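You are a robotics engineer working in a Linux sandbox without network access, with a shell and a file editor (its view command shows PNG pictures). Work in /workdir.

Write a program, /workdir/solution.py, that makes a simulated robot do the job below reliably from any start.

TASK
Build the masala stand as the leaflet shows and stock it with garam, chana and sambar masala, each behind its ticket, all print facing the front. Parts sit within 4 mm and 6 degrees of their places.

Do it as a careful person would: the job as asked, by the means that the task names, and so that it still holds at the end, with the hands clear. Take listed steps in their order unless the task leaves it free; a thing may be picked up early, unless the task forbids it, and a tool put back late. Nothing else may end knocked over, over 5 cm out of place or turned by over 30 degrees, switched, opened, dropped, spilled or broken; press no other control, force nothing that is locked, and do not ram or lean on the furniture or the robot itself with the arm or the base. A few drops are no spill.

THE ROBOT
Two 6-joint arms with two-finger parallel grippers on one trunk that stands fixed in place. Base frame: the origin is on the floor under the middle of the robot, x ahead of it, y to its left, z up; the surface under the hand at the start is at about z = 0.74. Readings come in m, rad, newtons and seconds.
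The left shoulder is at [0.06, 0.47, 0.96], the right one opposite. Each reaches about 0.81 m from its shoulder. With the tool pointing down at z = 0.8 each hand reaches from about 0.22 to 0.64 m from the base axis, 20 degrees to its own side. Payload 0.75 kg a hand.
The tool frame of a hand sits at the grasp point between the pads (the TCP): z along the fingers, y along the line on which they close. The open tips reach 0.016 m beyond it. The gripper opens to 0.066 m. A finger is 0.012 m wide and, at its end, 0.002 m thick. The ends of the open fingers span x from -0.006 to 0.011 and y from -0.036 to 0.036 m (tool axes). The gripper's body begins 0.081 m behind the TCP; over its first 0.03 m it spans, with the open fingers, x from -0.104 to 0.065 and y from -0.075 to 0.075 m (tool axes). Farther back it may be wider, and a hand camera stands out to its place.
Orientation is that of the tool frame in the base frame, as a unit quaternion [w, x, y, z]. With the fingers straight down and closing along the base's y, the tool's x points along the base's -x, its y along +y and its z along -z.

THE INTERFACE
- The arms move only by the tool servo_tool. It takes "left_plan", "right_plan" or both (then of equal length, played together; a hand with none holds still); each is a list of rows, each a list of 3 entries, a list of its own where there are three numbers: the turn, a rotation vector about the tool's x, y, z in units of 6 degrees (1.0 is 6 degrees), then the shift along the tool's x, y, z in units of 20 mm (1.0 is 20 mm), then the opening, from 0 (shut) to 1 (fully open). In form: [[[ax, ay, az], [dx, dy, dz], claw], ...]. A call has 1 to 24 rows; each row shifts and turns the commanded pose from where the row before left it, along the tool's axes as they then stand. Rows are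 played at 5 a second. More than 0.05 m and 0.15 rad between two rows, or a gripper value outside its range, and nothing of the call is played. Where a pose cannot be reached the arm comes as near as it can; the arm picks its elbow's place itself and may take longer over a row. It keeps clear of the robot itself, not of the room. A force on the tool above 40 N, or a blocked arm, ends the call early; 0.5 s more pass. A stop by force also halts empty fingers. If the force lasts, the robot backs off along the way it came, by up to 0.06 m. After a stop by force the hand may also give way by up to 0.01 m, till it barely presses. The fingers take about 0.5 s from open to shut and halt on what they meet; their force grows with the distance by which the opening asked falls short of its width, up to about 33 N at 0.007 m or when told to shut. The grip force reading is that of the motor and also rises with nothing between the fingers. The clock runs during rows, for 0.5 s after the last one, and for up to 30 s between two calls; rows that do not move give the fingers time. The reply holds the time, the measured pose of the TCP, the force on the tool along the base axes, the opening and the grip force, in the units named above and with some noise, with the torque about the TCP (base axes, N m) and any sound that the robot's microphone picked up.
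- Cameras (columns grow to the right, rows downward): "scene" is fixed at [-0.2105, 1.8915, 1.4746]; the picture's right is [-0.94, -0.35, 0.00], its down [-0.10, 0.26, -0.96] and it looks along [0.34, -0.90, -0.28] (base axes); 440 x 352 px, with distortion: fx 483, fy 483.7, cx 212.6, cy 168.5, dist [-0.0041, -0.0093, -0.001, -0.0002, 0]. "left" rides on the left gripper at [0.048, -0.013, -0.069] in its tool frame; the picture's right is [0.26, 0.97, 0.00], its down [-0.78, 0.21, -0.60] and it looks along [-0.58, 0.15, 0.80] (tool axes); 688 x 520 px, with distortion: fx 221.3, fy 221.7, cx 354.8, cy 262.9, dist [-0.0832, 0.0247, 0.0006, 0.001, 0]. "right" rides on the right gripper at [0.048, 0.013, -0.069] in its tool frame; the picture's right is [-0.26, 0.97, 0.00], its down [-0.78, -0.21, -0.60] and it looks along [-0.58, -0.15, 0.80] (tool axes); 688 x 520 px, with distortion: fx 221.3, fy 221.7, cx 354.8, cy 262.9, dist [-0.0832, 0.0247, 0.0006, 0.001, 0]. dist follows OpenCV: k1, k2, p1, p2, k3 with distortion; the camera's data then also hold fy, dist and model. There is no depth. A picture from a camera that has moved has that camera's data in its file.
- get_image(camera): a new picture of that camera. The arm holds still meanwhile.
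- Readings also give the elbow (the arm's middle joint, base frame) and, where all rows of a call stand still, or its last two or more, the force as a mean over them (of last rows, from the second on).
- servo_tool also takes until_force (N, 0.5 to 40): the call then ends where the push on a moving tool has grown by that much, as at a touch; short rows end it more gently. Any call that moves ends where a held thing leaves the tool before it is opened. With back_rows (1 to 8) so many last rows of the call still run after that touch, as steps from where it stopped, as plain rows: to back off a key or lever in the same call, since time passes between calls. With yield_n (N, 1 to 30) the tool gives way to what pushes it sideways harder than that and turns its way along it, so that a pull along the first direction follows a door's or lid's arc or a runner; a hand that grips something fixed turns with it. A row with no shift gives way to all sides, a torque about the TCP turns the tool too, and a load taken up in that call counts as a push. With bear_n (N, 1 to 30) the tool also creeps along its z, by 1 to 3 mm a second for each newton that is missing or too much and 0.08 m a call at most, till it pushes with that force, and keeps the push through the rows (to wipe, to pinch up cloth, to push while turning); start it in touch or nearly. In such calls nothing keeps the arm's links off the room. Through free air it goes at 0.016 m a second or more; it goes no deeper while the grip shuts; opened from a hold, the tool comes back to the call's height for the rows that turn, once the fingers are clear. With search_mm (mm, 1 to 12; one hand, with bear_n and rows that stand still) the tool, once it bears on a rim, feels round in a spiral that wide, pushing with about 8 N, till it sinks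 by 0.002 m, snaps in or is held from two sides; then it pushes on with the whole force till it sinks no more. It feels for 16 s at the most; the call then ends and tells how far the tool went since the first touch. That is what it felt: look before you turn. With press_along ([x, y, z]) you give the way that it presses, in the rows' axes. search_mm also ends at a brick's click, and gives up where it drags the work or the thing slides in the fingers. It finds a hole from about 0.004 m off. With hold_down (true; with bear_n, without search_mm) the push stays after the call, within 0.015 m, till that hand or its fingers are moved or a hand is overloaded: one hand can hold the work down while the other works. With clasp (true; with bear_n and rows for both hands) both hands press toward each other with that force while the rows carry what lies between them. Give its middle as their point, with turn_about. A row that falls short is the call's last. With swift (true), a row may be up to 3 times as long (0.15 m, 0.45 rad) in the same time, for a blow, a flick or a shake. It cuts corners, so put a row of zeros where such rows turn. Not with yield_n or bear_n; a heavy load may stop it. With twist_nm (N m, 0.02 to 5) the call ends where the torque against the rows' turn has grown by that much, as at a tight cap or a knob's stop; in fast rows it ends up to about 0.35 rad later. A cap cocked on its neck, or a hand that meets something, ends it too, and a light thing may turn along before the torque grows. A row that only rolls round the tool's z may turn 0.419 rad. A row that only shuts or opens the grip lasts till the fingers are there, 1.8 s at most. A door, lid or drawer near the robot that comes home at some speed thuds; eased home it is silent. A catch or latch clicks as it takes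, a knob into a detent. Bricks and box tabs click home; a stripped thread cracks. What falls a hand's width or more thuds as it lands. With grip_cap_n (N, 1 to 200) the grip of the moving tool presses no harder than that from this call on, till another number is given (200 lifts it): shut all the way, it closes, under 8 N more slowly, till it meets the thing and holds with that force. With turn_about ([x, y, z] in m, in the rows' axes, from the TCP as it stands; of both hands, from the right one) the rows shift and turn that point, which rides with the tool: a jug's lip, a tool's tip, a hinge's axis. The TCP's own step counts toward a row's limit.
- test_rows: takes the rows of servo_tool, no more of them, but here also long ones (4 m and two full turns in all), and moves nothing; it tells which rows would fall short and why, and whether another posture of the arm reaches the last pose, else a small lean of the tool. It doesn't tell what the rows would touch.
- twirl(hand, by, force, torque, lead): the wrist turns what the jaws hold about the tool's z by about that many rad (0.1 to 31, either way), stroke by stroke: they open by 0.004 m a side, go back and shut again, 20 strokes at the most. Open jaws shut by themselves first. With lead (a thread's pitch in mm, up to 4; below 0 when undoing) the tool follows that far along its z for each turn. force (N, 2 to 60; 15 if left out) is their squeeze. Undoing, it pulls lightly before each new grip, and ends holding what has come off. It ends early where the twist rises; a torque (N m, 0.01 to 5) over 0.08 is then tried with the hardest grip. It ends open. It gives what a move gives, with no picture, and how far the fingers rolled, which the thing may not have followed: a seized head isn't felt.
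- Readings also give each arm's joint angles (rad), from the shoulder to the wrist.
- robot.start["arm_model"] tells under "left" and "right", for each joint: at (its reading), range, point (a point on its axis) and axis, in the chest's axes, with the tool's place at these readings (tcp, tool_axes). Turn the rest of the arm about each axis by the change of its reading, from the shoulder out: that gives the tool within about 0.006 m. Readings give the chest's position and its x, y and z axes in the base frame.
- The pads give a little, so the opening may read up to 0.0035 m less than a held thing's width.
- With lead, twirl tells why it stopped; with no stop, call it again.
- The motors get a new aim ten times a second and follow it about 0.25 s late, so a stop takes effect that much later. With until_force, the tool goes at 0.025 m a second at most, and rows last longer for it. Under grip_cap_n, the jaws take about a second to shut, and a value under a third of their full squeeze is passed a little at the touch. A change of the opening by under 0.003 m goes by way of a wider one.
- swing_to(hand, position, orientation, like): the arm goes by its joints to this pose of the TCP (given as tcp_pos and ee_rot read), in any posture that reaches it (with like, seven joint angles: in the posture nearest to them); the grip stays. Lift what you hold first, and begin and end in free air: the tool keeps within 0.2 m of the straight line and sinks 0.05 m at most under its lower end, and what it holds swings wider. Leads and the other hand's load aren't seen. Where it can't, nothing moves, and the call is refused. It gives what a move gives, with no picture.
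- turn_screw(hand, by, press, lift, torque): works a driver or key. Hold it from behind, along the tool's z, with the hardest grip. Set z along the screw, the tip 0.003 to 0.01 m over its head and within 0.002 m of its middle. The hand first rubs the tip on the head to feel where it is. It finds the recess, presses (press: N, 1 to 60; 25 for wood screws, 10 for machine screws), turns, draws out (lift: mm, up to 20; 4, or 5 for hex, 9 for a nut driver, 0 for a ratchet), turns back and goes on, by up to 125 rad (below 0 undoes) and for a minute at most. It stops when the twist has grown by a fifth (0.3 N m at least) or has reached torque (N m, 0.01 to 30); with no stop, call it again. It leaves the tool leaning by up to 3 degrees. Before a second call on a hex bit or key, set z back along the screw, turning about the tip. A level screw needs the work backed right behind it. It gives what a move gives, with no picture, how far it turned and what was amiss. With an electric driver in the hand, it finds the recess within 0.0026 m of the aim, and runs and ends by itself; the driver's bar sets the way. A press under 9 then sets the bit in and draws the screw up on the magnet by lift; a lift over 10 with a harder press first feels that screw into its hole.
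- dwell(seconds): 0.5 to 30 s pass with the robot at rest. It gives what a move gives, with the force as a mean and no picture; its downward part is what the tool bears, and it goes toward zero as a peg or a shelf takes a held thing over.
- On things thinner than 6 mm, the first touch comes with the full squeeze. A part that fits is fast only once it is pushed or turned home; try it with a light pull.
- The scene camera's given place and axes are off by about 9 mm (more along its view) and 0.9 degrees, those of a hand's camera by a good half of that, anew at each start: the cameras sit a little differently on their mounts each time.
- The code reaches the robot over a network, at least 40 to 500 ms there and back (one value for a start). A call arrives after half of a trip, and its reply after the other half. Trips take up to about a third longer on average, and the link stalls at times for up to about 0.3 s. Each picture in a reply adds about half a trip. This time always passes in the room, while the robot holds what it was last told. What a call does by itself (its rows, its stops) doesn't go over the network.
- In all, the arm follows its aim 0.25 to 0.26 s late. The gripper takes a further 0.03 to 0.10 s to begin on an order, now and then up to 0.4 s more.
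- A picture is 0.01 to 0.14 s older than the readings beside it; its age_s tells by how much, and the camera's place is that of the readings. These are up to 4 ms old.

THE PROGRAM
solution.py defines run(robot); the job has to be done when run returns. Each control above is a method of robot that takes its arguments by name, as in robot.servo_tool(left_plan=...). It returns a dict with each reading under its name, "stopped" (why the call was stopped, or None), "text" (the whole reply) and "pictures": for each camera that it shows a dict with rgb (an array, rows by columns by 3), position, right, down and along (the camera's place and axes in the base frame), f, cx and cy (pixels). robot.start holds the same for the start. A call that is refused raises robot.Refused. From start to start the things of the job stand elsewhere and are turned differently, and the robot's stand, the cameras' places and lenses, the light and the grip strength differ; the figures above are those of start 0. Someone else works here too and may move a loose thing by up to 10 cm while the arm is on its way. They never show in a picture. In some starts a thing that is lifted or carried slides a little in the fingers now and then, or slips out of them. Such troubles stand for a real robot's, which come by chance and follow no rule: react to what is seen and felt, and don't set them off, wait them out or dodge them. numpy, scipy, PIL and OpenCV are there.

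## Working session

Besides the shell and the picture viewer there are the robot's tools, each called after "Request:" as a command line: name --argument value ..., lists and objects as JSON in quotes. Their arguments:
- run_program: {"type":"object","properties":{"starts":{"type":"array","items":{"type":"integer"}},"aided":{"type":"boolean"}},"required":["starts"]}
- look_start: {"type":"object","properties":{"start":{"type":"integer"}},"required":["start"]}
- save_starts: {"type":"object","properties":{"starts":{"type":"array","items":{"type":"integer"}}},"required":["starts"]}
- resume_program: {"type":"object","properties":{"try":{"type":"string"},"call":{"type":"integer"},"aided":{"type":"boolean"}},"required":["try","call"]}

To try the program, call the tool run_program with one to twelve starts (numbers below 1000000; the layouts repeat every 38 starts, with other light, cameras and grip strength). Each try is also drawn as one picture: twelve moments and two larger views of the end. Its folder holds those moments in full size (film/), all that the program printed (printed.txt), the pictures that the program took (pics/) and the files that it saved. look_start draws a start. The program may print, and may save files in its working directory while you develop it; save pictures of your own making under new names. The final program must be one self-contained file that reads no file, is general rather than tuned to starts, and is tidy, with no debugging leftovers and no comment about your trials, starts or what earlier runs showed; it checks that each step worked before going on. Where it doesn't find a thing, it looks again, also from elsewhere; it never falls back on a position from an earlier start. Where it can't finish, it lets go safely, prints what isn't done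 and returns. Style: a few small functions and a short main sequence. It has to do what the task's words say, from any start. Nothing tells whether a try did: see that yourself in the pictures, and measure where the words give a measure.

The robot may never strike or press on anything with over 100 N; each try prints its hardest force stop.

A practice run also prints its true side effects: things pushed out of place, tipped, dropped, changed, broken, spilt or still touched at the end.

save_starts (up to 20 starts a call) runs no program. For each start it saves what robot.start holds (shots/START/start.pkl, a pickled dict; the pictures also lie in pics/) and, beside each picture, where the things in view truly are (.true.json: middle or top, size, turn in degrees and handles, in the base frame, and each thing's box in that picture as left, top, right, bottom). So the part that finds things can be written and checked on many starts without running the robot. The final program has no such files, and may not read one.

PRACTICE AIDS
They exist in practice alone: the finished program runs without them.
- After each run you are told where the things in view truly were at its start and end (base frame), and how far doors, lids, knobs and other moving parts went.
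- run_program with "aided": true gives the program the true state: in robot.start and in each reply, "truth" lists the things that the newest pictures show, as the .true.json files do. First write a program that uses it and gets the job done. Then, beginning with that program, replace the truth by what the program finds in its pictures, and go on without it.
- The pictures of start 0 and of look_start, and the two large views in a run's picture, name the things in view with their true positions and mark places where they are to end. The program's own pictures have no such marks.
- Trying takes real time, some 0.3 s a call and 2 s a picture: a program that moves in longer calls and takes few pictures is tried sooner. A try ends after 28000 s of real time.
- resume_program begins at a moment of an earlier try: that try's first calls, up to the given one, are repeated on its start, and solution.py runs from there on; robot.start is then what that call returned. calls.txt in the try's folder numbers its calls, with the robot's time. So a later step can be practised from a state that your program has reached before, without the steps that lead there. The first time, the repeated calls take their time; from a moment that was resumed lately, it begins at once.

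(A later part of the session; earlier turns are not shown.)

```bash
cd /workdir && cat src/i_*.py src/j_*.py
```

```text
# ---------------------------------------------------------------- choosing grasps

PAD = shift(0.003, 0, 0.010)
BACK_OFF = shift(z=-0.05)
# Where on its broad face a part may be pinched (x and z in mm), and what speaks against that point.
PINCHES = {BOX: [(0, 95, 0), (-22, 95, 0.2), (22, 95, 0.2), (-25, 60, 0.6), (25, 60, 0.6), (-22, 15, 1), (22, 15, 1)],
           DIVIDER: [(62, 97, 0.1), (35, 86, 0), (5, 75, 0.6), (-35, 60, 1.2), (70, 50, 1.5), (-70, 30, 2), (0, 15, 1)],
           TICKET: [(0, 32, 0), (-16, 32, 0.6), (16, 32, 0.6), (-19, 12, 1), (19, 12, 1)],
           POST: [(0, 172, 0), (0, 140, 0.3), (0, 90, 0.8)],
           RAIL: [(0, 16, 0), (-20, 16, 0.8), (20, 16, 0.8), (0, 6, 1)],
           SIGN: [(0, 54, 0), (-20, 54, 1), (20, 54, 1), (0, 16, 1)]}
TILTS = (0, 10, 20, 28, 35, 40, 45, 52, 60, 75, 90, 110, 135, 160)
MEETINGS = np.array([planar(x, y, yaw * DEG, z) @ turn(1, lean * DEG) for x in (0.28, 0.38) for y in (-0.12, 0, 0.12)
                     for z in (1.08, 1.16) for yaw in range(0, 360, 30) for lean in (0, -30, 30)])
LEAN_COST = 2 * np.abs(MEETINGS[:, 2, 0])
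HANDOVER_COST = 3
ASKEW = (0, 10, -10, 20, -20, 28, -28, 35, -35)


def pinch(x, z, tilt, flip):
    """The tool's pose on a part, with the pads at this point of its broad face."""
    return shift(x * MM, 0, z * MM) @ turn(1, (180 - tilt) * DEG) @ turn(2, flip * np.pi) @ inv(PAD)


def open_hand(shape, spare=0.024):
    return hand_shape(2 * round((thickness(shape) + spare) / MM / 2))


@functools.cache
def grasps_on(shape):
    """All tool poses at which the hand can hold a part, and what speaks against each."""
    part, found = Obstacles([Thing("part", shape, np.eye(4))]), []
    tilts = {sign * tilt for tilt in TILTS for sign in (1, -1)}
    for (x, z, cost), tilt, flip, quarter in itertools.product(PINCHES[shape], sorted(tilts), (0, 1), range(1 + (shape is POST))):
        pose = turn(2, quarter * np.pi / 2) @ pinch(x, z, tilt, flip)
        inside = shape.gaps(apply(pose @ PAD, [(0, 0.4 * thickness(shape), -0.03)])).min() < 0
        if part.gap([(open_hand(shape), pose)]) > 0.006:
            found.append((pose, cost + abs(tilt) / 90 + inside))
    return tuple(map(np.array, zip(*found)))


class Station:
    """A pose at which a part is taken up or set down, to be reached from so far above."""

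    def __init__(self, room, thing, pose, rise=0.04, askew=0):
        self.shape, self.pose, self.rise, self.askew = thing.shape, pose, rise, askew
        self.offset = PAD @ turn(0, askew * DEG) @ shift(z=abs(askew) * 0.1 * MM) @ inv(PAD)
        self.others = [other for other in room.things if other is not thing]
        self.obstacles = Obstacles(room.fixtures + self.others + [thing] * bool(askew))

    def strain(self, hand, grasps, spare=1.0):
        tools = self.pose @ grasps @ self.offset
        return hand.strain(np.array([tools, shift(z=self.rise) @ tools, tools @ BACK_OFF]), spare).max(0) + abs(self.askew) / 3

    def opening(self, grasp, least=0.003):
        """How wide the fingers can open here; 0 where the hand has no room."""
        tool = shift(z=0.009 * (self.shape is RAIL and self.pose[2, 3] > TABLE + 0.01)) @ self.pose @ grasp @ self.offset
        if self.askew and Obstacles(self.others).gap([(self.shape, tool @ inv(grasp))]) < 0.004:
            return 0
        for spare in (0.028,) if self.askew else (0.024, 0.012):
            if all(self.obstacles.gap([(open_hand(self.shape, spare), pose)], 0.01) > least for pose in (tool, tool @ BACK_OFF)):
                return thickness(self.shape) + spare
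        return 0


def meeting(room, thing, holds):
    """The best pose in the air at which both hands can have the part in these grasps, or None."""
    middle = shift(*-np.mean([(grasp @ PAD)[:3, 3] for grasp in holds.values()], 0))
    poses = MEETINGS @ middle
    costs = LEAN_COST + sum(hand.strain(np.array([poses @ grasp, poses @ grasp @ BACK_OFF])).max(0) for hand, grasp in holds.items())
    around = Obstacles(room.fixtures + [other for other in room.things if other is not thing])
    for k in np.argsort(costs)[:min(12, np.isfinite(costs).sum())]:
        left, right = (hand.solids(hand.solve(poses[k] @ holds[hand]), thickness(thing.shape) + 0.024) for hand in room.hands)
        if Obstacles([Thing("hand", *solid) for solid in left]).gap(right, 0.01) < 0.007:
            return None
        if around.gap([*left, *right, (thing.shape, poses[k])], 0.04) >= 0.04:
            return poses[k]


def handover_costs(room, grasps):
    """For each grasp of the left hand and each of the right one, what it costs to pass the part between them."""
    pads = (grasps @ PAD)[:, :3, 3]
    poses = MEETINGS[:, None] @ np.array([shift(*-pad) for pad in pads]) @ grasps
    left, right = (np.float32(hand.strain(poses, 1.5) + LEAN_COST[:, None] / 2) for hand in room.hands)
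    costs = np.array([(row[:, None] + right).min(0) for row in left.T]) + HANDOVER_COST
    backs = (grasps @ shift(z=-0.09))[:, :3, 3]
    apart = lambda points: np.linalg.norm(points[:, None] - points, axis=2)
    return np.where((apart(pads) > 0.025) & (apart(backs) > 0.125), costs + 0.2 / (apart(backs) + 0.01), np.inf)


Plan = collections.namedtuple("Plan", "cost thing source chain target")


def plan(room, thing, targets, handovers=2):
    """The cheapest chain of hands and grasps that takes a part from where it is to one of the target stations."""
    grasps, own = grasps_on(thing.shape)
    if thing.carrier in room.hands:
        grasps, own, sources = np.r_[grasps, [inv(thing.local)]], np.r_[own, 0], [None]
        held = np.arange(len(grasps)) == len(grasps) - 1
        starts = np.array([[np.where(held & (thing.carrier is hand), 0, np.inf) for hand in room.hands]])
    else:
        sources = [Station(room, thing, thing.pose, askew=askew) for askew in (ASKEW if thing.shape is BOX else [0])]
        held = np.zeros(len(grasps), bool)
        starts = np.array([[source.strain(hand, grasps) + own / 2 for hand in room.hands] for source in sources])
    ends = np.array([[target.strain(hand, grasps, np.where(held, 0.4, 1)[:, None]) + own for hand in room.hands] for target in targets])
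    passes = handover_costs(room, grasps) + (own[:, None] + own) / 2 if handovers else None
    fits = functools.cache(lambda station, k: station.opening(grasps[k], 0.001 if held[k] else 0.003))
    while True:
        values = [ends.min(0)]
        for _ in range(handovers):
            values.append(np.array([(passes + values[-1][1]).min(1), (passes.T + values[-1][0]).min(1)]))
        totals = starts.min(0) + values
        count, side, k = np.unravel_index(totals.argmin(), totals.shape)
        if np.isinf(totals.min()):
            return Plan(np.inf, thing, None, [], None)
        chain, first = [(side, k)], starts[:, side, k].argmin()
        for value in values[:count][::-1]:
            side, k = 1 - side, ((passes.T if side else passes)[k] + value[1 - side]).argmin()
            chain.append((side, k))
        best = ends[:, side, k].argmin()
        pairs = [dict(pair) for pair in zip(chain, chain[1:])]
        if not fits(targets[best], k):
            ends[best, :, k] = np.inf
        elif sources[first] and not fits(sources[first], chain[0][1]):
            starts[first, :, chain[0][1]] = np.inf
        elif bad := next((pair for pair in pairs if meeting(room, thing, {room.hands[i]: grasps[pair[i]] for i in pair}) is None), None):
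            passes[bad[0], bad[1]] = np.inf
        else:
            return Plan(totals.min(), thing, sources[first], [(room.hands[side], grasps[k]) for side, k in chain], targets[best])


# ---------------------------------------------------------------- the stand, and where it can be built

class Seat:
    """The place of one part on the base (mm), and how it goes in.

    It is brought from rise above, meets the stand at depth, is held back by lead till then and let go at drop."""

    def __init__(self, name, shape, x, y, z, depth, rise, yaw=0, lead=0, drop=0, bearer=None):
        self.name, self.shape, self.bearer, self.part = name, shape, bearer, None
        self.depth, self.rise, self.lead, self.drop = np.array([depth, rise, lead, drop]) * MM
        self.local = planar(x * MM, y * MM, yaw * DEG, z * MM)

    def nearest(self, base, pose):
        return max(self.poses(base), key=lambda own: own[:3, 0] @ pose[:3, 0])

    def goal(self, base, pose):
        """Where a part that is near this pose has to go, given how the part that bears it really sits."""
        if not self.bearer:
            return self.nearest(base, pose)
        return self.bearer.part.pose @ inv(self.bearer.nearest(base, self.bearer.part.pose)) @ self.nearest(base, pose)

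    def poses(self, base):
        """The poses that fill this seat equally well."""
        ways = {RAIL: 2, POST: 4}.get(self.shape, 1)
        return [base.pose @ self.local @ turn(2, 2 * np.pi * k / ways) for k in range(ways)]

    def stations(self, room, thing):
        return [Station(room, thing, pose, self.rise) for pose in self.poses(room.base)]

    def wrists(self):
        """Where, seen from the base, a wrist may be that holds the part over this seat."""
        x, z, _ = PINCHES[self.shape][0]
        tilt = 20 if self.shape is RAIL else 38
        tools = [turn(2, quarter * np.pi / 2 * (self.shape is POST)) @ pinch(x, z, sign * tilt, 0) for sign in (1, -1) for quarter in (0, 1)]
        return (shift(z=self.rise) @ self.local @ np.array(tools) @ shift(z=-HAND))[:, :3, 3]


def leaflet_steps():
    """The seats of each step, in the leaflet's order."""
    rail = Seat("rail", RAIL, 0, -106, 16, 12, 35, drop=5)
    posts = [Seat("post", POST, x, 105, 30, 50, 68) for x in (-115, 115)]
    return [[Seat("divider", DIVIDER, x, 2, 12, 68, 85, yaw=90, lead=-3) for x in SLOTS],
            [rail],
            [Seat(name + " ticket", TICKET, x, -106, 24, 12, 30, bearer=rail) for name, x in LANES.items()],
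            *[[Seat(name, BOX, x, y, z, depth, depth + 14) for name, x in LANES.items()]
              for y, z, depth in ((-53.5, 22, 65), (4.5, 47, 62), (62, 72, 52))],
            posts,
            [Seat("sign", SIGN, 0, 105, 195, 20, 38)]]


def foresee(room, steps, thing, place):
    """The stations at which a part will be put on the stand, once the base is at this place."""
    later = copy.copy(room)
    later.base = Thing("base", BASE, planar(*place))
    later.things = [later.base]
    for step in steps:
        for seat in step:
            if seat.name == thing.name:
                return seat.stations(later, thing)
        later.things += [Thing(seat.name, seat.shape, seat.local, later.base) for seat in step]


def farthest(room, seat, places):
    """How far the nearer arm must stretch to fill a seat, with the base at each of these places (x, y, yaw)."""
    wrists = seat.wrists()
    flat = (places[:, 0] + 1j * places[:, 1])[:, None] + np.exp(1j * places[:, 2:]) * (wrists[:, 0] + 1j * wrists[:, 1])
    return np.min([np.hypot(np.abs(flat - complex(*hand.shoulder[:2])), wrists[:, 2] + TABLE - hand.shoulder[2]) for hand in room.hands], (0, 2))


def stretch_at(room, steps, places):
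    return np.max([farthest(room, seat, np.atleast_2d(places)) for step in steps for seat in step], 0)


def place_of(pose):
    return np.r_[pose[:2, 3], yaw_of(pose)]


# Walls of the base that can be pinched: x, y and z of their tops, their thickness (mm), and the way they run.
WALLS = [(x, y, z, width, 0) for x in (-112, -70, -22, 22, 70, 112) for y, z, width in ((-83, 30, 14), (-24.5, 55, 13), (33.5, 80, 13))]
WALLS += [(x, 103, 80, 38, 0) for x in (-85, -22, 22, 85)]
WALLS += [(x, y, z, 18.6, 90) for x in (-150.7, 150.7) for y, z in ((-58, 30), (2, 55), (62, 80))]
MOVABLE = {"sign": 0.003, "rail": 0.003, **dict.fromkeys(LANES, 0.012)}
EASY_REACH = 0.555


def dragged(place, grip, moves, steps=12):
    """The places that the base passes through as its grip point is drawn along each of the moves."""
    point, yaw = complex(*place[:2]) + np.exp(1j * place[2]) * grip, np.full(len(moves), place[2])
    places = []
    for k in range(1, steps + 1):
        yaw = yaw + (np.conj(np.exp(1j * yaw) * grip) * moves / steps).imag / (0.2 ** 2 + abs(grip) ** 2)
        middle = point + moves * k / steps - np.exp(1j * yaw) * grip
        places.append(np.c_[middle.real, middle.imag, yaw])
    return np.array(places)


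def base_gap(places, thing):
    """How near the base comes to a thing on the table, at each of these places."""
    low, high = thing.shape.low, thing.shape.high
    xs, ys = (np.linspace(low[k], high[k], int((high[k] - low[k]) / 0.02) + 2) for k in (0, 1))
    outline = apply(thing.pose, [(x, y, 0) for x in xs for y in ys if x in xs[[0, -1]] or y in ys[[0, -1]]])
    local = np.complex64(outline[:, 0] + 1j * outline[:, 1] - (places[..., :1] + 1j * places[..., 1:2])) * np.exp(-1j * places[..., 2:])
    return np.maximum(np.abs(local.real) - BASE.high[0], np.abs(local.imag) - BASE.high[1]).min(-1)


def rate_pulls(room, steps, wall):
    """Rates straight pulls at one wall: for each, the stretch that is left plus its drawbacks, and the base's way."""
    here = place_of(room.base.pose)
    moves = np.array([complex(x, y) for x in np.arange(-0.33, 0.01, 0.01) for y in np.arange(-0.1, 0.101, 0.01)])
    ways = dragged(here, complex(*wall[:2]) * MM, moves)
    stretch = stretch_at(room, steps, ways[-1])
    front = ways[-1, :, 0] - np.abs(np.c_[np.cos(ways[-1, :, 2]), np.sin(ways[-1, :, 2])]) @ BASE.high[:2]
    overhang = (room.table.pose[0, 3] + TABLE_TOP.low[0] - front).clip(0)
    costs = np.maximum(stretch, EASY_REACH) + 0.05 * stretch + 0.01 * np.abs(moves) + 0.25 * overhang
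    keep = (overhang < 0.025) & (front > 0.235) & (stretch < stretch_at(room, steps, here) - 0.006)
    ways, costs = ways[:, keep], costs[keep]
    for thing in room.things:
        now = base_gap(here, thing)
        if thing is not room.base and not thing.carrier and now < 0.2:
            gaps = base_gap(ways, thing).min(0)
            crowding = np.where(gaps < min(0.006, now - 0.002), np.inf, 0.4 * (min(0.025, now) - gaps).clip(0))
            costs += np.minimum(crowding, MOVABLE.get(thing.name, np.inf))
    return costs, ways


def wall_grasps(wall):
    x, y, z, _, yaw = wall
    seat = planar(x * MM, y * MM, yaw * DEG, z * MM)
    return np.array([seat @ pinch(0, abs(tilt) / 14 - 2, tilt, flip) for tilt in (-38, -28, -15, 0, 15, 28, 38) for flip in (0, 1)])


def choose_pull(room, steps):
    """The pull that best brings the base within reach: hand, wall, grasp, the base's way and what is in that way; or None."""
    options = []
    for wall in WALLS:
        costs, ways = rate_pulls(room, steps, wall)
        grasps = wall_grasps(wall)
        for k in np.argsort(costs)[:min(40, np.isfinite(costs).sum())]:
            poses = np.array([room.base.pose, shift(z=0.05) @ room.base.pose, planar(*ways[5, k]), planar(*ways[-1, k])])
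            for hand in room.hands:
                strain = hand.strain(poses[:, None] @ grasps).max(0)
                options += [(costs[k] + 0.002 * strain[j], hand, wall, grasps[j], ways[:, k]) for j in np.flatnonzero(np.isfinite(strain))]
    for _, hand, wall, grasp, way in sorted(options, key=lambda option: option[0])[:300]:
        loose = [thing for thing in room.named(*MOVABLE) if base_gap(way, thing).min() < min(0.008, base_gap(place_of(room.base.pose), thing) - 0.002)]
        around = room.obstacles(hand, [room.base, *loose], alone=True)
        shape = hand_shape(2 * round(wall[3] / 2) + 20)
        if Obstacles([room.base]).gap([(shape, shift(z=0.004) @ room.base.pose @ grasp)]) > 0 and \
                all(around.gap([(shape, pose @ grasp)]) > 0.008 for pose in [room.base.pose] + [planar(*place) for place in way]):
            return hand, wall, grasp, way, loose


def parking(room, thing, way, goals):
    """Free spots on the table, off the base's way, from which a part can be taken on to its goals; best first."""
    low, high = thing.shape.low, thing.shape.high
    spots = np.array([planar(x, y, yaw * DEG) for x in np.arange(0.24, 0.7, 0.02) for y in np.arange(-0.8, 0.8, 0.015) for yaw in range(0, 180, 15)])
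    outline = np.array([(x, y, 0, 1) for x in np.linspace(low[0], high[0], int(high[0] / 0.015) + 2) for y in (low[1], high[1])]).T
    points = np.swapaxes(spots @ outline, 1, 2)
    gaps = 0.01 + (TABLE_TOP.high[:2] - np.abs(points @ inv(room.table.pose).T)[..., :2]).min((1, 2))
    others = [(other.shape, other.pose) for other in room.things if other is not thing and not other.carrier]
    for shape, pose in others + [(BASE, planar(*place)) for place in way[::-3]]:
        local = (points @ inv(pose).T)[..., :2]
        gaps = np.minimum(gaps, np.maximum(local - shape.high[:2], shape.low[:2] - local).max(2).min(1))
        spots, points, gaps = (values[gaps > 0.015] for values in (spots, points, gaps))
    best = np.argsort(-gaps.clip(0, 0.06) + 0.02 * np.abs(spots[:, 0, 3] - 0.42))[:600]
    spots, gaps = np.r_[spots[best], spots[best] @ turn(2, np.pi)], np.tile(gaps[best], 2)
    grasps, own = grasps_on(thing.shape)
    grasps = grasps[own < 0.8]
    here = Station(room, thing, thing.pose)
    blocked = [[0 if goal.opening(grasp) else np.inf for grasp in grasps] for goal in goals]
    there, onward = [], []
    for hand in room.hands:
        strain = hand.strain(spots[:, None] @ grasps)
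        there.append((strain + here.strain(hand, grasps)).min(1))
        onward.append((strain + np.add([goal.strain(hand, grasps) for goal in goals], blocked).min(0)).min(1))
    costs = np.min(there, 0).clip(0, 8) + np.min(onward, 0).clip(0, 6) - 80 * gaps.clip(0, 0.06)
    return spots[np.argsort(costs)]
```

```bash
cd /workdir && cat src/k_*.py src/l_*.py src/m_*.py src/y_*.py
```

```text
# ---------------------------------------------------------------- watching

ADRIFT = spread(2.5, 2.5, 0.5, 0.5)
IN_GRIP = np.r_[0.003, 0.0005, 0.003, np.array([0.7, 3, 0.7]) * DEG]
IN_RACK = spread(0.5, 0.1, 0.7, 0.5)
COARSE = (8, 6, 4, 3, 2, 1.5)


def align(room, views, spreads, landmarks):
    """Fits the cameras and the named things to the pictures, while the landmarks stay put."""
    if landmarks is None:
        landmarks = [thing for thing in room.things if thing.carrier not in room.hands and thing.shape is not LEAFLET
                     and any(np.linalg.norm(thing.pose[:3, 3] - view.camera[:3, 3]) < 0.6 for view in views)]
    hits = adjust(views, dict.fromkeys(landmarks, FIXED) | spreads, room.scene(), COARSE, ADRIFT)
    for view in views:
        view.drift, view.slack = view.camera @ inv(view.arm.camera_pose(view.q)), np.zeros(6)
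    return hits


def second_guess(room, thing, views, freedom, span):
    """Keeps the pose of a thing unless a wider search finds one that fits clearly better; returns how well it fits."""
    others = scan(thing, views, room.scene(), span, span / 8, np.arange(-24, 25, 3) * DEG, 5)[:2]
    return best_fit(thing, views, room.scene(), [(thing.pose, FIXED, 0.08)] + [(pose, freedom, 0) for pose in others])


def observe(room, hands, spreads=None, landmarks=None):
    """Takes a picture with each hand, and fits the hands, their loads and the named things to them."""
    views = [hand.look() for hand in hands]
    loads = [hand.held for hand in hands if hand.held]
    hits = align(room, views, dict.fromkeys(loads, IN_GRIP) | (spreads or {}), landmarks)
    note("observe", views=views, room=room, hits=hits)
    for thing in loads:
        before = thing.local
        fit = second_guess(room, thing, views, IN_GRIP, 0.016)
        note("slid", before=before, thing=thing, fit=fit)
    return hits


def leeway(thing):
    """What may have shifted about a part that rests somewhere."""
    if not thing.carrier:
        return {thing: ON_TABLE}
    return {thing: IN_RACK} | leeway(thing.carrier)


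def check_place(room, hands, thing):
    """Looks whether a resting part, or what it rests in, is still where it was."""
    lowest, before = [*leeway(thing)][-1], thing.pose
    observe(room, hands, leeway(thing))
    fit = second_guess(room, lowest, [hand.view for hand in hands], ON_TABLE, 0.024)
    note(f"place {thing.name} {fit:.2f}", error=to_vector(inv(before) @ thing.pose))
    if fit < 0.42:
        raise Trouble(f"the {lowest.name} is not where it was", lowest)
    if np.linalg.norm(thing.pose[:3, 3] - before[:3, 3]) > 0.008:
        raise Trouble(f"the {lowest.name} has shifted")


def find_again(room, thing):
    """Looks from above for a thing that has been moved."""
    views = [view for hand in room.hands if not hand.held for view in views_of(room, hand, thing.pose[:3, 3])]
    align(room, views, {}, [other for other in room.things if not other.rides(thing) and other.carrier not in room.hands and other.shape is not LEAFLET])
    before = thing.pose
    found = relocate(thing, views, room.things)
    note(f"relocated {thing.name} {found}", error=to_vector(inv(before) @ thing.pose), views_all=views)
    if not found:
        raise Trouble(f"the {thing.name} is not to be seen", thing)


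def watchers(room, hand, lowest):
    """The hands that watch a held part go down to this pose. If its own camera sees too little, the other one is sent to look."""
    thing, other = hand.held, room.other(hand)
    own = clearness(hand.look(), thing, [])
    note(f"own {own:.2f}")
    if own > 4:
        return [hand]
    low = Thing(thing.name, thing.shape, shift(z=0.01) @ lowest)
    later = [Thing("hand", *solid) for solid in hand.solids(hand.solve(low.pose @ inv(thing.local)), hand.width)]
    scene = [each for each in room.things if each is not thing] + later
    around = Obstacles(room.fixtures + room.things + later + hand.body())
    score, q = vantage(other, low, scene, around, lambda *sight: min(clearness(*sight), 2.5))
    note(f"witness {score:.2f}")
    if q is not other.q:
        room.travel(other, q)
    return room.hands


# ---------------------------------------------------------------- handling parts

def take(hand, thing):
    """Shuts the fingers on a part, which they bring into their middle."""
    hand.grip(0)
    if abs(hand.width + 0.001 - thickness(thing.shape)) > 0.003:
        raise Trouble(f"the fingers did not close on the {thing.name} (opening {hand.width / MM:.0f} mm)", thing)
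    local = inv(hand.pose) @ thing.pose
    if thing.shape is POST and abs(local[1, 0]) > abs(local[1, 1]):
        local = local @ turn(2, np.pi / 2)
    normal = local[:3, 1] * np.sign(local[1, 1])
    straight = PAD @ from_vector(np.r_[0, 0, 0, Rotation.align_vectors([(0, 1, 0)], [normal])[0].as_rotvec()]) @ inv(PAD) @ local
    if thing.carrier is None or isinstance(thing.carrier, Thing):
        thing.rested = thing.carrier, thing.local
    thing.carrier, thing.local, hand.held = hand, shift(y=-straight[1, 3]) @ straight, thing


def climb(room, hand, tool, load, least):
    """How far above this tool pose the hand gets its load clear of what is around, as far as it can reach up."""
    around = room.obstacles(hand, [load[0]], alone=True)
    rise = least
    while rise < 0.16 and around.gap([(load[0].shape, shift(z=rise) @ tool @ load[1])]) < 0.025 \
            and np.isfinite(hand.strain(shift(z=rise + 0.01) @ tool, 0.5)):
        rise += 0.01
    return rise


def pick(room, hand, thing, station, grasp):
    hand.grip(station.opening(grasp))
    tool = lambda: thing.pose @ grasp @ station.offset
    room.travel(hand, hand.solve(tool() @ BACK_OFF))
    check_place(room, [hand], thing)
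    hand.glide(tool())
    hand.glide(tool())
    check_place(room, [hand], thing)
    note("at grasp", error=to_vector(inv(tool()) @ hand.pose))
    take(hand, thing)
    hand.glide(shift(z=climb(room, hand, hand.pose, (thing, thing.local), station.rise)) @ hand.pose)


def carry(room, hand, station):
    thing = hand.held
    tool = station.pose @ inv(thing.local)
    room.travel(hand, hand.solve(shift(z=climb(room, hand, tool, (thing, thing.local), station.rise)) @ tool))


def let_go(room, hand, opening, carrier):
    thing = hand.held
    thing.put(thing.pose, carrier)
    hand.held = None
    hand.grip(opening)
    hand.glide(hand.pose @ BACK_OFF)


def set_down(room, hand, station):
    """Stands the held part on the table."""
    thing = hand.held
    opening = station.opening(inv(thing.local), 0)
    carry(room, hand, station)
    observe(room, [hand])
    hand.glide(shift(z=0.015) @ station.pose @ inv(thing.local))
    hand.glide(shift(z=-0.004) @ station.pose @ inv(thing.local), 0.005, free=False)
    note("down", error=to_vector(inv(station.pose) @ thing.pose))
    let_go(room, hand, opening, None)
    thing.local = planar(*place_of(thing.pose))
    observe(room, [hand], leeway(thing))
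    note("set", error=to_vector(inv(station.pose) @ thing.pose))


def hand_over(room, giver, grasp):
    """Passes the held part to the other hand, which takes it in this grasp."""
    thing, taker = giver.held, room.other(giver)
    pose = meeting(room, thing, {giver: inv(thing.local), taker: grasp})
    room.travel(giver, giver.solve(pose @ inv(thing.local)))
    observe(room, [giver])
    taker.grip(thickness(thing.shape) + 0.024)
    room.travel(taker, taker.solve(thing.pose @ grasp @ BACK_OFF))
    for last in (BACK_OFF, np.eye(4), np.eye(4)):
        taker.glide(thing.pose @ grasp @ last)
        observe(room, [taker], landmarks=[thing])
        note("meet", error=to_vector(inv(thing.pose @ grasp @ last) @ taker.pose))
    take(taker, thing)
    giver.held = None
    giver.grip(thickness(thing.shape) + 0.024)
    giver.glide(giver.pose @ BACK_OFF)


def bring(room, things, stations):
    """Gets one of these parts into a hand that can set it on one of its stations; returns hand and station."""
    for _ in range(5):
        things = [thing for thing in things if thing.carrier in room.hands] or things
        best = min((plan(room, thing, stations(thing)) for thing in things), key=lambda option: option.cost)
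        if not best.chain:
            break
        note("plan " + best.thing.name + " " + "".join(hand.name[0] for hand, _ in best.chain), chain=best.chain)
        hand, grasp = best.chain[0]
        if best.source:
            pick(room, hand, best.thing, best.source, grasp)
        elif len(best.chain) > 1:
            hand_over(room, hand, best.chain[1][1])
        else:
            return hand, best.target
    raise Trouble(f"no way is found to bring the {things[0].name}")


def pull(room, hand, wall, grasp, way):
    """Pinches a wall of the base and slides the base along the way."""
    base = room.base
    hand.grip(wall[3] * MM + 0.02)
    room.travel(hand, hand.solve(shift(z=0.05) @ base.pose @ grasp))
    check_place(room, [hand], base)
    hand.glide(shift(z=0.012) @ base.pose @ grasp)
    check_place(room, [hand], base)
    hand.glide(shift(z=-0.004) @ base.pose @ grasp, 0.004, free=False)
    hand.grip(0)
    lag = np.zeros(3)
    for place in [*way[1::2], way[-1]]:
        goal, start = planar(*place) @ grasp, hand.pose
        stopped = hand.glide(shift(*lag) @ shift(z=-0.003) @ goal, 0.006, free=False)
        base.local = planar(*place_of(hand.pose @ inv(start) @ base.pose))
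        observe(room, [hand], leeway(base))
        second_guess(room, base, [hand.view], ON_TABLE, 0.024)
        lag = (lag + 0.7 * (goal - base.pose @ grasp)[:3, 3] * (1, 1, 0)).clip(-0.03, 0.03)
        note("pulled", error=to_vector(inv(planar(*place)) @ base.pose))
        if stopped or hand.width < 0.006:
            break
    hand.glide(hand.pose, free=False)
    hand.grip(wall[3] * MM + 0.02)
    hand.glide(shift(z=0.05) @ hand.pose)
    check_place(room, [hand], base)


# ---------------------------------------------------------------- seating parts

def sweep(hand, goal, top, bottom, size):
    """Lowers the held part from one height over its goal to another, swaying it so that it finds its way in."""
    phase = np.arange(1, 23) / 22 * 2 * np.pi
    sways = size * np.c_[0.8 * np.sin(phase), np.sin(3 * phase)]
    poses = [goal @ shift(x, y, z) @ inv(hand.held.local) for (x, y), z in zip(sways, np.interp(phase, (0, 1, 5), (top, top, bottom)))]
    hand.follow(hand.solve(inv(hand.drift) @ np.array(poses)), free=False)


def lower(room, hand, seat, eyes):
    """Lowers the held part into its seat in short steps, looking and swaying it where it catches."""
    thing, base = hand.held, room.base
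    goal = lambda height=0: seat.goal(base, thing.pose) @ shift(x=seat.lead * (height > seat.depth - 0.008))
    error = lambda: to_vector(inv(goal()) @ thing.pose)
    look = lambda: observe(room, eyes, {seat.bearer.part: spread(0.5, 0, 0, 0.2)} if seat.bearer else {}, base.group(room.things))
    hand.glide(goal(1) @ shift(z=seat.depth + 0.007) @ inv(thing.local))
    look()
    note("hover", error=error())
    stuck = 0
    while stuck < 5:
        height = error()[2]
        if height < seat.drop + (0.0045 if stuck else 0.002):
            return
        if stuck:
            sweep(hand, goal(height), height + 0.001, height - 0.007, 0.002 + 0.0005 * stuck)
        else:
            hand.glide(goal(height) @ shift(z=max(height - 0.009, seat.drop - 0.003)) @ inv(thing.local), 0.003, free=False)
        note("sweep" if stuck else "down", error=error())
        stuck = stuck + 1 if error()[2] > height - 0.004 else 0
        if stuck:
            look()
            note("stuck", error=error())
    hand.glide(shift(z=seat.rise - height) @ hand.pose)
    raise Trouble(f"the {thing.name} does not go in")


def check_seated(room, seat, thing, eyes):
    """Looks where a part that was let go has come to rest."""
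    observe(room, eyes, landmarks=[other for other in room.base.group(room.things) if other is not thing])
    goal = seat.goal(room.base, thing.pose)
    loose = spread(3, 3, 3, 3)
    trials = [(goal, spread(1.5, 0, 0, 1), 0.1), (goal, loose, 0), (thing.pose, loose, 0)]
    fit = best_fit(thing, [hand.view for hand in eyes], room.scene(), trials)
    middle = shift(z=thing.shape.high[2] / 2)
    error = to_vector(inv(goal @ middle) @ thing.pose @ middle)
    note(f"left {fit:.2f}", error=error)
    if fit < 0.4 or np.linalg.norm(error[:3]) > 0.0038 or np.linalg.norm(error[3:]) > 5.5 * DEG:
        raise Trouble(f"the {thing.name} does not sit in its place")


def fill(room, seat, steps):
    """Brings a part to its seat and sets it in."""
    taken = [other.part for step in steps for other in step]
    spare = [thing for thing in room.named(seat.name) if thing not in taken]
    hand, station = bring(room, [thing for thing in spare if thing.carrier is room.base] or spare, lambda thing: seat.stations(room, thing))
    thing, opening = hand.held, station.opening(inv(hand.held.local), 0)
    carry(room, hand, station)
    eyes = watchers(room, hand, station.pose)
    check_place(room, eyes, room.base)
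    note("above", error=to_vector(inv(seat.goal(room.base, thing.pose)) @ thing.pose))
    lower(room, hand, seat, eyes)
    let_go(room, hand, opening, room.base)
    check_seated(room, seat, thing, eyes)
    seat.part = thing


# ---------------------------------------------------------------- the job

def recover(room, thing):
    """Draws empty hands back from what they are near, and looks for a thing that has gone astray."""
    for hand in room.hands:
        if not hand.held and room.obstacles(hand).gap(hand.solids(hand.q, hand.width)) < 0.02:
            hand.grip(min(max(hand.opening, hand.width + 0.02), FULL_WIDTH))
            hand.glide(hand.pose @ BACK_OFF)
    if thing and thing.carrier not in room.hands:
        if not thing.carrier and thing.pose[2, 3] > TABLE + 0.001:
            thing.carrier, thing.local = thing.rested
        find_again(room, [*leeway(thing)][-1])


def persist(room, step, *arguments):
    """Does a step, and starts it over after a fresh look when something goes wrong."""
    trouble = None
    for _ in range(5):
        try:
            if trouble:
                recover(room, trouble.thing)
            return step(room, *arguments)
        except Trouble as newest:
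            note("TROUBLE " + str(newest))
            trouble = newest
    raise trouble


def park(room, thing, way, steps):
    """Stands a part aside, off the base's way."""
    spots = parking(room, thing, way, foresee(room, steps, thing, way[-1]))[:30]
    set_down(room, *bring(room, [thing], lambda _: [Station(room, thing, spot) for spot in spots]))


def place_base(room, steps):
    """Draws the base to where the arms reach all its seats, clearing its way first."""
    for _ in range(4):
        choice = stretch_at(room, steps, place_of(room.base.pose)) > EASY_REACH + 0.015 and choose_pull(room, steps)
        note(f"stretch {stretch_at(room, steps, place_of(room.base.pose))[0]:.3f}")
        if not choice:
            return
        hand, wall, grasp, way, loose = choice
        note(f"pull {hand.name} {wall} to {way[-1]} {stretch_at(room, steps, way[-1])[0]:.3f} {[thing.name for thing in loose]}")
        for thing in loose:
            persist(room, park, thing, way, steps)
        pull(room, hand, wall, grasp, way)


def build(room, steps):
    for step in steps:
        for seat in sorted(step, key=lambda seat: -farthest(room, seat, place_of(room.base.pose)[None])[0]):
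            if not seat.part:
                note("seat", seat=seat)
                persist(room, fill, seat, steps)
def note(*words, **more):
    NOTE(*words, **more)


def NOTE(*words, **more):
    pass
```

```bash
cd /workdir && cat devrun.py dv.py t24.py t28.py t30.py mont.py; ls runs | tail -20; ls -la runs/028_start7 | head -50
```

```text
"""dev wrapper: records every call, so that runs can be replayed offline"""
import pickle,time,numpy as np,traceback
np.set_printoptions(precision=1,suppress=True,linewidth=200)
class Rec:
    def __init__(s,robot): s._r=robot;s.start=robot.start;s.Refused=robot.Refused;s.log=[('start',{},robot.start)]
    def __getattr__(s,n):
        def call(**k):
            r=getattr(s._r,n)(**k);s.log.append((n,k,{a:b for a,b in r.items() if a!='pictures'}))
            if r.get('stopped') or heard(r): print(len(s.log)-1,'!!',r.get('stopped'),heard(r),flush=True)
            return r
        return call
    def truth(s): return next(r['truth'] for n,k,r in s.log[::-1] if r.get('truth'))
    def save(s,name='calls.pkl'): pickle.dump(s.log,open(name,'wb'))
def dump(room,name,**more):
    rs=[h.robot for h in room.hands]
    for h in room.hands: h.robot=None
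    for v in more.get('views',[]):
        for k in('edge_distance','hsv','smooth'): v.__dict__.pop(k,None)
    pickle.dump(dict(room=room,**more),open(name,'wb'))
    for h,r in zip(room.hands,rs): h.robot=r
def against(room,truth):
    """errors against truth after removing the planar gauge"""
    P=np.array([t['centre'][:2] for t in truth]);A=np.array([t.pose[:2,3] for t in room.things]);Q=A[np.linalg.norm(P[:,None]-A,axis=2).argmin(1)]
    p,q=P-P.mean(0),Q-Q.mean(0);a=np.arctan2((q[:,0]*p[:,1]-q[:,1]*p[:,0]).sum(),(p*q).sum());R=np.array([[np.cos(a),-np.sin(a)],[np.sin(a),np.cos(a)]])
    return 'gauge %s %.1f mrad, worst %.1f mm'%((P.mean(0)-Q.mean(0))*1e3,a*1e3,np.linalg.norm(q@R.T-p,axis=1).max()*1e3)
def load(path,robot):
    d=pickle.load(open('/workdir/runs/'+path,'rb'))
    for h in d['room'].hands: h.robot=robot
    return d
import core,cv2,os
from core import MM,DEG
def fmt(e): return ' '.join(f'{x:.1f}' for x in e[:3]*1e3)+' | '+' '.join(f'{x:.1f}' for x in e[3:]/DEG)
def watch(room,steps=None,pics=True):
    """prints notes, saves overlays"""
    import dv;n=[0];t0=time.time();known=[]
    def NOTE(what,views=(),hits=None,error=None,chain=None,seat=None,before=None,thing=None,fit=None,views_all=None,**k):
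        robot=room.hands[0].robot;s=f'{len(robot.log)-1:3d} {what}'
        if what=='slid':
            if np.abs(before-thing.local).max()<1e-4: return
            s+=f' {thing.name} {fit:.2f} '+fmt(core.to_vector(core.inv(thing.pivot)@core.inv(before)@thing.local@thing.pivot))
        if seat:
            TRUEWORD[0]=seat.name.split()[-1];s=f'{len(robot.log)-1:3d} ==== {seat.name} {seat.local[:2,3]*1e3} t={time.time()-t0:.0f}';keep(room,f'k{len(robot.log)-1}',steps)
        if views_all is not None and what!='surveyed':
            for k,view in enumerate(views_all): cv2.imwrite(f'r{len(robot.log)-1:04d}_{k}.jpg',dv.overlay(view,room.things,1,False,6)[::-1,::-1,::-1])
        if views: n[0]+=1;s=f'{len(robot.log)-1:3d} o{n[0]}'
        for view in views:
            if pics: cv2.imwrite(f'o{n[0]:03d}{view.arm.name[0]}.jpg',dv.overlay(view,room.things,1,False,6)[::-1,::-1,::-1])
            d=core.to_vector(core.inv(view.arm.true_pose(view.q))@view.arm.pose)*1e3
            s+=f' {view.arm.name[0]} d{np.linalg.norm(d[:3]):.0f}/{np.linalg.norm(d[3:]):.0f}'
        if hits: s+=' '+' '.join(f'{t.name[:4]}{"*"*(t.carrier in room.hands)}:{core.share(h):.2f}/{len(h)}' for t,h in hits.items() if t.carrier in room.hands or t.name=='base' and len(h)>20 or len(h)>40 and core.share(h)<.45)
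        if error is not None: s+=' '+fmt(error)
        if chain: s+=' '+' '.join(f'({(g@core.PAD)[0,3]*1e3:.0f},{(g@core.PAD)[2,3]*1e3:.0f},{np.degrees(np.arccos(-g[2,2])):.0f},cam{"up" if g[2,0]>0 else "dn"})' for h,g in chain)
        if error is not None: s+=' '+' '.join(f'{h.name[0]}:w{h.width*1e3:.1f} F'+','.join(f'{x:.0f}' for x in h.force) for h in room.hands if h.held or h.opening==0)
        if what.split()[0] in('hover','left','stuck') and robot.log[-1][2].get('truth'): s+='  TRUE '+true_rel(robot,TRUEWORD[0])
        if what.startswith('TROUBLE'): s+=' || '+' '.join(str(r['stopped'])+str(heard(r)) for _,_,r in robot.log[-3:] if r.get('stopped') or heard(r))
        print(s,flush=True)
    core.NOTE=NOTE
TRUEWORD=['divider']
def resume_survey(s,robot):
    import dv;d=dv.redone.__wrapped__(s) if hasattr(dv.redone,'__wrapped__') else dv.redone(s);room=d['room'];dv.furnish(room,s)
    for h in room.hands: h.robot=robot;h.drift=np.eye(4)
    return room
def keep(room,name,steps=None):
    import copy
    saved=[(h.robot,h.reply,h.view) for h in room.hands]
    for h in room.hands:
        h.robot=None;h.reply=None;h.view=None
    names={id(v):k for k,v in vars(core).items() if isinstance(v,core.Shape)}
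    class P(pickle.Pickler):
        def persistent_id(s,o): return names.get(id(o)) if isinstance(o,core.Shape) else None
    P(open(name+'.pkl','wb')).dump((room,steps))
    for h,r in zip(room.hands,saved): h.robot,h.reply,h.view=r
def fetch(path,robot):
    class U(pickle.Unpickler):
        def persistent_load(s,k): return getattr(core,k)
    room,steps=U(open('/workdir/runs/'+path+'.pkl','rb')).load()
    for h in room.hands: h.robot=robot
    return room,steps
def heard(r): return [l for l in r['text'].split('\n') if any(w in l for w in('went','sound','click','thud','hear','micro'))]
def true_rel(robot,name,near=None):
    """true poses of things with this word in their name, in the true base's frame (mm)"""
    T=robot.truth();b=next((t for t in T if 'stand base' in t['name']),None)
    if b is None: return 'no base in truth'
    B=core.inv(core.planar(*b['centre'][:2],b['yaw']*DEG));out=[]
    for t in T:
        p=core.apply(B,t['centre'])*1e3
        if name in t['name'] and abs(p[0])<170 and abs(p[1])<135: out.append(f"{t['name'].split()[-1]}({p[0]:.0f},{p[1]:.0f}) foot {t['foot_top_z'][0]*1e3-740:.0f} top {t['foot_top_z'][1]*1e3-740:.0f} yaw {(t['yaw']-b['yaw']+180)%360-180:.0f} tilt {t['tilt']}")
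    return '; '.join(out)
from core import *
import pickle,glob,time,re
from mont import mont
np.set_printoptions(precision=1,suppress=True,linewidth=200)
def shots(run,s):
    L=pickle.load(open(f'/workdir/runs/{run:03d}_start{s}/log.pkl','rb'));out=[];truth={}
    for e in L:
        for t in (e['r'].get('truth') or []): truth.setdefault((t['name'],tuple(np.round(t['centre'],2))),t)
        if e['kind']=='pic': out.append((e['h'],e['r']['pictures'][e['h']],r[e['h']+'_grip_width']))
        else: r=e['r']
    return out,list(truth.values())
def tpose(t): return planar(t['centre'][0],t['centre'][1],t['yaw']*DEG,t['foot_top_z'][0])
def dots(im,uv,c,scale=1,r=12):
    for u in uv: cv2.circle(im,tuple(np.round(((u+.5)*scale-.5)*16).clip(-1e5,1e5).astype(int)),r,c,-1,cv2.LINE_AA,4)
def overlay(v,things,scale=1,mask=True,spacing=3):
    im=v.rgb.copy()
    if mask: im[v.free==0]=im[v.free==0]//2+np.uint8([0,0,70])
    im=cv2.resize(im,None,fx=scale,fy=scale,interpolation=cv2.INTER_CUBIC)
    for k,t in enumerate(things):
        P,_=v.edge_points(t,things,spacing/scale);dots(im,v.project(P),[(0,255,255),(0,255,0),(255,255,255),(255,0,255)][k%4],scale)
    return im
def calibrated(run,s,verbose=False):
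  S,truth=shots(run,s)
  base=Thing('base',BASE,tpose([t for t in truth if 'base' in t['name']][0]));T0=base.pose.copy();arms=[];good=[];allv=[];walls=[]
  for h,side in (('left',1),('right',-1)):
    a=Arm(h,side);arms.append(a);W=[View(a,p,w) for hh,p,w in [x for x in S if x[0]==h][:2]];a.mount,g=fit_mount(a,W);walls.append(W)
    V=[View(a,p,w) for hh,p,w in S if hh==h][2:];allv+=V
    for v in V:
        sh,P=lock_on(base,v,[d*DEG for d in (-8,-4,0,4,8)])
        if sh>.75:
            v.slack=to_vector(inv(v.camera)@base.pose@inv(P)@v.camera);v.place();good.append(v)
  r=adjust(good,{base:np.array([1e-4,1e-4,1e-7,1e-7,1e-7,.005])},arms=arms,radii=(3,3,2,2,1.5,1.5))
  for v in allv: v.place();v.__dict__.pop('edge_distance',None)
  return arms,allv,base,truth,walls
def surveyed(s):
    d=pickle.load(open(sorted(glob.glob(f'/workdir/runs/*_start{s}/survey.pkl'))[-1],'rb'))
    for h in d['room'].hands: h.__dict__.setdefault('way',np.zeros(6))
    return d
COL=dict(garam=(255,60,60),chana=(255,220,0),sambar=(0,220,0),other=(150,100,255),base=(200,110,110),sign=(255,160,0),rail=(255,255,200))
def chart(things,title='',k=330,extra=(),table=None):
    im=np.zeros((int(.8*k),int(1.7*k),3),np.uint8)
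    px=lambda P:np.c_[(.85-P[:,1])*k,(.95-P[:,0])*k].round().astype(np.int32)
    for y in(.47,-.47): cv2.circle(im,tuple(px(np.array([[.06,y]]))[0].tolist()),int(.6*k),(50,50,90),1)
    if table is not None: cv2.polylines(im,[px(np.array([(table[0][i],table[1][j]) for i,j in((0,0),(0,1),(1,1),(1,0))]))],True,(120,120,120))
    for t in [*things,*extra]:
        c=(0,255,255) if t in extra else COL.get(t.name,(200,160,100));cv2.polylines(im,[cv2.convexHull(px(apply(t.pose,t.shape.corners)))],True,c)
        if t.name in('base','sign',*LANES): cv2.polylines(im,[px(apply(t.pose,[(0,t.shape.low[1],0),(0,t.shape.low[1]-.015,0)]))],False,c)
    cv2.putText(im,str(title),(5,18),0,.55,(255,255,255));return im

SH={'base':BASE,'divider':DIVIDER,'ticket':TICKET,'post':POST,**{k:v[0] for k,v in KINDS.items()}}
def things_of(s):
    T=[]
    for n,l,c in pickle.load(open(f'/workdir/rooms/{s}.pkl','rb'))['things']: T.append(Thing(n,SH[n],l,None if c is None else T[c]))
    return T
def redone(s):
    d=surveyed(s);r=pickle.load(open(f'/workdir/rooms/{s}.pkl','rb'));d['room'].things=things_of(s)
    for h,g in zip(d['room'].hands,r['hands']): h.errors=g.errors
    for v,k in zip(d['views'],r['slack']): v.slack=k;v.drift=np.eye(4);v.place()
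    return d
def planroom(s):
    from fake import Fake
    room=Room(Fake(s));room.things=things_of(s);room.base=room.things[0];r=pickle.load(open(f'/workdir/rooms/{s}.pkl','rb'))
    for h,g in zip(room.hands,r['hands']): h.errors,h.mount,h.white=g.errors,g.mount,g.white
    furnish(room,s);return room
def furnish(room,s):
    room.base=room.things[0];room.table=Thing('table',TABLE_TOP,pickle.load(open('/workdir/rooms/tables.pkl','rb'))[s]);room.things.append(Thing('leaflet',LEAFLET,room.table.pose@shift(.13,.395,0)))
    for t,n in zip(sorted(room.named('ticket'),key=lambda t:t.pose[0,3]),('sambar','garam','chana')): t.name=n+' ticket'
from dv import *
import sys
def label(p): return ''.join(h.name[0] for h,g in p.chain)+(f'/{p.source.askew}' if p.source and p.source.askew else '')
for s in map(int,sys.argv[1:]):
    room=planroom(s);steps=leaflet_steps();t0=time.time();F=lambda:stretch_at(room,steps,place_of(room.base.pose))[0]
    msg=f'{s}: {F():.3f}'
    for n in range(4):
        choice=F()>EASY_REACH+.015 and choose_pull(room,steps)
        if not choice: break
        hand,wall,grasp,way,loose=choice
        msg+=f' -> {stretch_at(room,steps,way[-1])[0]:.3f} {hand.name[0]}'
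        for t in loose:
            spots=parking(room,t,way,foresee(room,steps,t,way[-1]))[:30]
            p=plan(room,t,[Station(room,t,x) for x in spots]) if len(spots) else None
            msg+=f' {t.name}:'+(p and label(p) or 'FAIL')
            if p and p.chain: t.local=p.target.pose
        room.base.local=planar(*way[-1])
    msg+=f' ({time.time()-t0:.0f}s) |';t0=time.time()
    for step in steps:
        for seat in sorted(step,key=lambda x:-farthest(room,x,place_of(room.base.pose)[None])[0]):
            p=min((plan(room,t,seat.stations(room,t)) for t in room.named(seat.name) if t.carrier is not room.base),key=lambda o:o.cost)
            msg+=' '+label(p) if p.chain else f' [{seat.name} {p.thing.pose[:2,3]*1e3}]'
            p.thing.put(seat.poses(room.base)[0],room.base);seat.part=p.thing
        msg+=','
    print(msg,f'({time.time()-t0:.0f}s)',flush=True)
from dv import *
import sys
ims=[]
for s in map(int,sys.argv[1:]):
    room=planroom(s);steps=leaflet_steps();F=lambda:stretch_at(room,steps,place_of(room.base.pose))[0];extra=[Thing('base',BASE,room.base.pose)]
    for n in range(4):
        choice=F()>EASY_REACH+.015 and choose_pull(room,steps)
        if not choice: break
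        hand,wall,grasp,way,loose=choice
        for t in loose:
            spots=parking(room,t,way,foresee(room,steps,t,way[-1]))[:30]
            p=plan(room,t,[Station(room,t,x) for x in spots]) if len(spots) else None
            if p and p.chain: t.local=p.target.pose
        room.base.local=planar(*way[-1])
    ims.append(chart(room.things,s,k=380,extra=extra+[room.table]))
mont(ims,'v/a.png',3,1,False)
from dv import *
from devrun import fetch
import sys,collections
def gname(g): return f'({(g@PAD)[0,3]*1e3:.0f},{(g@PAD)[2,3]*1e3:.0f},t{np.degrees(np.arctan2(g[0,2],-g[2,2])):.0f})'
def why(room,t,targets):
    G,own=grasps_on(t.shape)
    for n,st in [('src',Station(room,t,t.pose))]+[('tgt',x) for x in targets]:
        for h in room.hands:
            ks=np.flatnonzero(np.isfinite(st.strain(h,G)));ok=[k for k in ks if st.opening(G[k])];c=collections.Counter()
            for k in ks:
                for o in room.fixtures+st.others:
                    if k not in ok and Obstacles([o]).gap([(open_hand(t.shape,.012),shift(z=.009*(t.shape is RAIL and n=='tgt'))@st.pose@G[k])],.01)<.003: c[o.name]+=1
            print('  ',n,h.name,len(G),len(ks),len(ok),dict(c),*sorted({gname(G[k]) for k in ok})[:14])
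if __name__=='__main__':
    room,steps=fetch('028_start3/k307',None);t=room.named('rail')[0];why(room,t,steps[1][0].stations(room,t))
    for s in map(int,sys.argv[1:]):
        room=planroom(s);steps=leaflet_steps();F=lambda:stretch_at(room,steps,place_of(room.base.pose))[0];print('==',s)
        for n in range(4):
            choice=F()>EASY_REACH+.015 and choose_pull(room,steps)
            if not choice: break
            hand,wall,grasp,way,loose=choice
            for t in loose:
                spots=parking(room,t,way,foresee(room,steps,t,way[-1]))[:30]
                p=plan(room,t,[Station(room,t,x) for x in spots]) if len(spots) else None
                if p and p.chain: t.local=p.target.pose
                else: print('park fail',t.name,len(spots),[tuple(place_of(x).round(2).tolist()) for x in spots[:8]]);why(room,t,[Station(room,t,x) for x in spots[:1]])
            room.base.local=planar(*way[-1])
        print(place_of(room.base.pose).round(2).tolist())
        for step in steps[:3]:
            for seat in step:
                p=min((plan(room,t,seat.stations(room,t)) for t in room.named(seat.name) if t.carrier is not room.base),key=lambda o:o.cost)
                if not p.chain: print(seat.name,farthest(room,seat,place_of(room.base.pose)[None]).round(3).tolist());why(room,p.thing,seat.stations(room,p.thing))
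                p.thing.put(seat.poses(room.base)[0],room.base);seat.part=p.thing
import sys,glob
from PIL import Image,ImageDraw
def mont(files,out,cols=3,scale=1.0,rot=True,crop=None):
    ims=[]
    for f in files:
        im=Image.open(f).convert('RGB') if isinstance(f,str) else Image.fromarray(f)
        if rot: im=im.rotate(180)
        if crop: im=im.crop(crop)
        im=im.resize((int(im.width*scale),int(im.height*scale)),Image.LANCZOS)
        if isinstance(f,str): ImageDraw.Draw(im).text((3,3),f.split('/')[-1],fill=(0,255,255))
        ims.append(im)
    w,h=max(i.width for i in ims),max(i.height for i in ims);W=Image.new('RGB',(w*min(cols,len(ims)),h*((len(ims)+cols-1)//cols)))
    for i,im in enumerate(ims): W.paste(im,(i%cols*w,i//cols*h))
    W.save(out)
if __name__=='__main__':
    mont(sys.argv[3:],'v/a.png',int(sys.argv[1]),float(sys.argv[2]))
019_start29
019_start30
019_start31
019_start32
019_start33
019_start34
019_start35
020_start36
020_start37
021_start6
022_start6
023_start6
024_start6
025_start6
026_start6
027_start6
028_start19
028_start3
028_start7
028_start8
total 34012
drwxr-xr-x  4 agent agent   12288 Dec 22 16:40 .
drwxr-xr-x 73 agent agent    4096 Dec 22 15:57 ..
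-rw-r--r--  1 agent agent 6187574 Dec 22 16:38 calls.pkl
-rw-r--r--  1 agent agent   18964 Jan  1  1970 calls.txt
drwxr-xr-x  2 agent agent    4096 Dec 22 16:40 film
-rw-r--r--  1 agent agent 1241370 Jan  1  1970 film.png
-rw-r--r--  1 agent agent  338953 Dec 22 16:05 k158.pkl
-rw-r--r--  1 agent agent  338912 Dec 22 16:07 k210.pkl
-rw-r--r--  1 agent agent  339079 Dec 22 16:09 k244.pkl
-rw-r--r--  1 agent agent  339249 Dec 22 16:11 k289.pkl
-rw-r--r--  1 agent agent  339419 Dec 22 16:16 k379.pkl
-rw-r--r--  1 agent agent  339424 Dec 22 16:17 k407.pkl
-rw-r--r--  1 agent agent  339594 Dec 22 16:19 k444.pkl
-rw-r--r--  1 agent agent  339764 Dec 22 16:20 k471.pkl
-rw-r--r--  1 agent agent  339934 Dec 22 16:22 k501.pkl
-rw-r--r--  1 agent agent  340104 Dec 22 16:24 k542.pkl
-rw-r--r--  1 agent agent  340274 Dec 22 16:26 k576.pkl
-rw-r--r--  1 agent agent  340444 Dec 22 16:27 k601.pkl
-rw-r--r--  1 agent agent  340614 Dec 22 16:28 k631.pkl
-rw-r--r--  1 agent agent  119816 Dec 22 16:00 k65.pkl
-rw-r--r--  1 agent agent  340784 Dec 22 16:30 k657.pkl
-rw-r--r--  1 agent agent  340954 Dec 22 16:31 k688.pkl
-rw-r--r--  1 agent agent  341124 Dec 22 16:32 k713.pkl
-rw-r--r--  1 agent agent  341294 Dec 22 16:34 k739.pkl
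-rw-r--r--  1 agent agent   88707 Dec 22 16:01 o001l.jpg
-rw-r--r--  1 agent agent   83768 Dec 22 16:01 o002l.jpg
-rw-r--r--  1 agent agent   73962 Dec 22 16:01 o003l.jpg
-rw-r--r--  1 agent agent   74400 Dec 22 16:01 o004l.jpg
-rw-r--r--  1 agent agent   79790 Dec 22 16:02 o005r.jpg
-rw-r--r--  1 agent agent   70017 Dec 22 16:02 o006r.jpg
-rw-r--r--  1 agent agent   73724 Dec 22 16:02 o007r.jpg
-rw-r--r--  1 agent agent   74402 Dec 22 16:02 o008r.jpg
-rw-r--r--  1 agent agent   97110 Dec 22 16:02 o009r.jpg
-rw-r--r--  1 agent agent   89156 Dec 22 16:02 o010r.jpg
-rw-r--r--  1 agent agent   83960 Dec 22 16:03 o011r.jpg
-rw-r--r--  1 agent agent   89389 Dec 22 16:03 o012r.jpg
-rw-r--r--  1 agent agent   84109 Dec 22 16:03 o013r.jpg
-rw-r--r--  1 agent agent   83525 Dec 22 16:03 o014r.jpg
-rw-r--r--  1 agent agent   82311 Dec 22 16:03 o015r.jpg
-rw-r--r--  1 agent agent   83060 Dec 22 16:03 o016r.jpg
-rw-r--r--  1 agent agent   84313 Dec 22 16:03 o017r.jpg
-rw-r--r--  1 agent agent   95224 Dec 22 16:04 o018r.jpg
-rw-r--r--  1 agent agent   88527 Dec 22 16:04 o019l.jpg
-rw-r--r--  1 agent agent   82877 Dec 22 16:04 o020l.jpg
-rw-r--r--  1 agent agent   79913 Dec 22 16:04 o021l.jpg
-rw-r--r--  1 agent agent   79868 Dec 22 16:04 o022l.jpg
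-rw-r--r--  1 agent agent   79993 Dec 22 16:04 o023l.jpg
-rw-r--r--  1 agent agent   81793 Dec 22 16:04 o024l.jpg
-rw-r--r--  1 agent agent   84349 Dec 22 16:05 o025l.jpg
```

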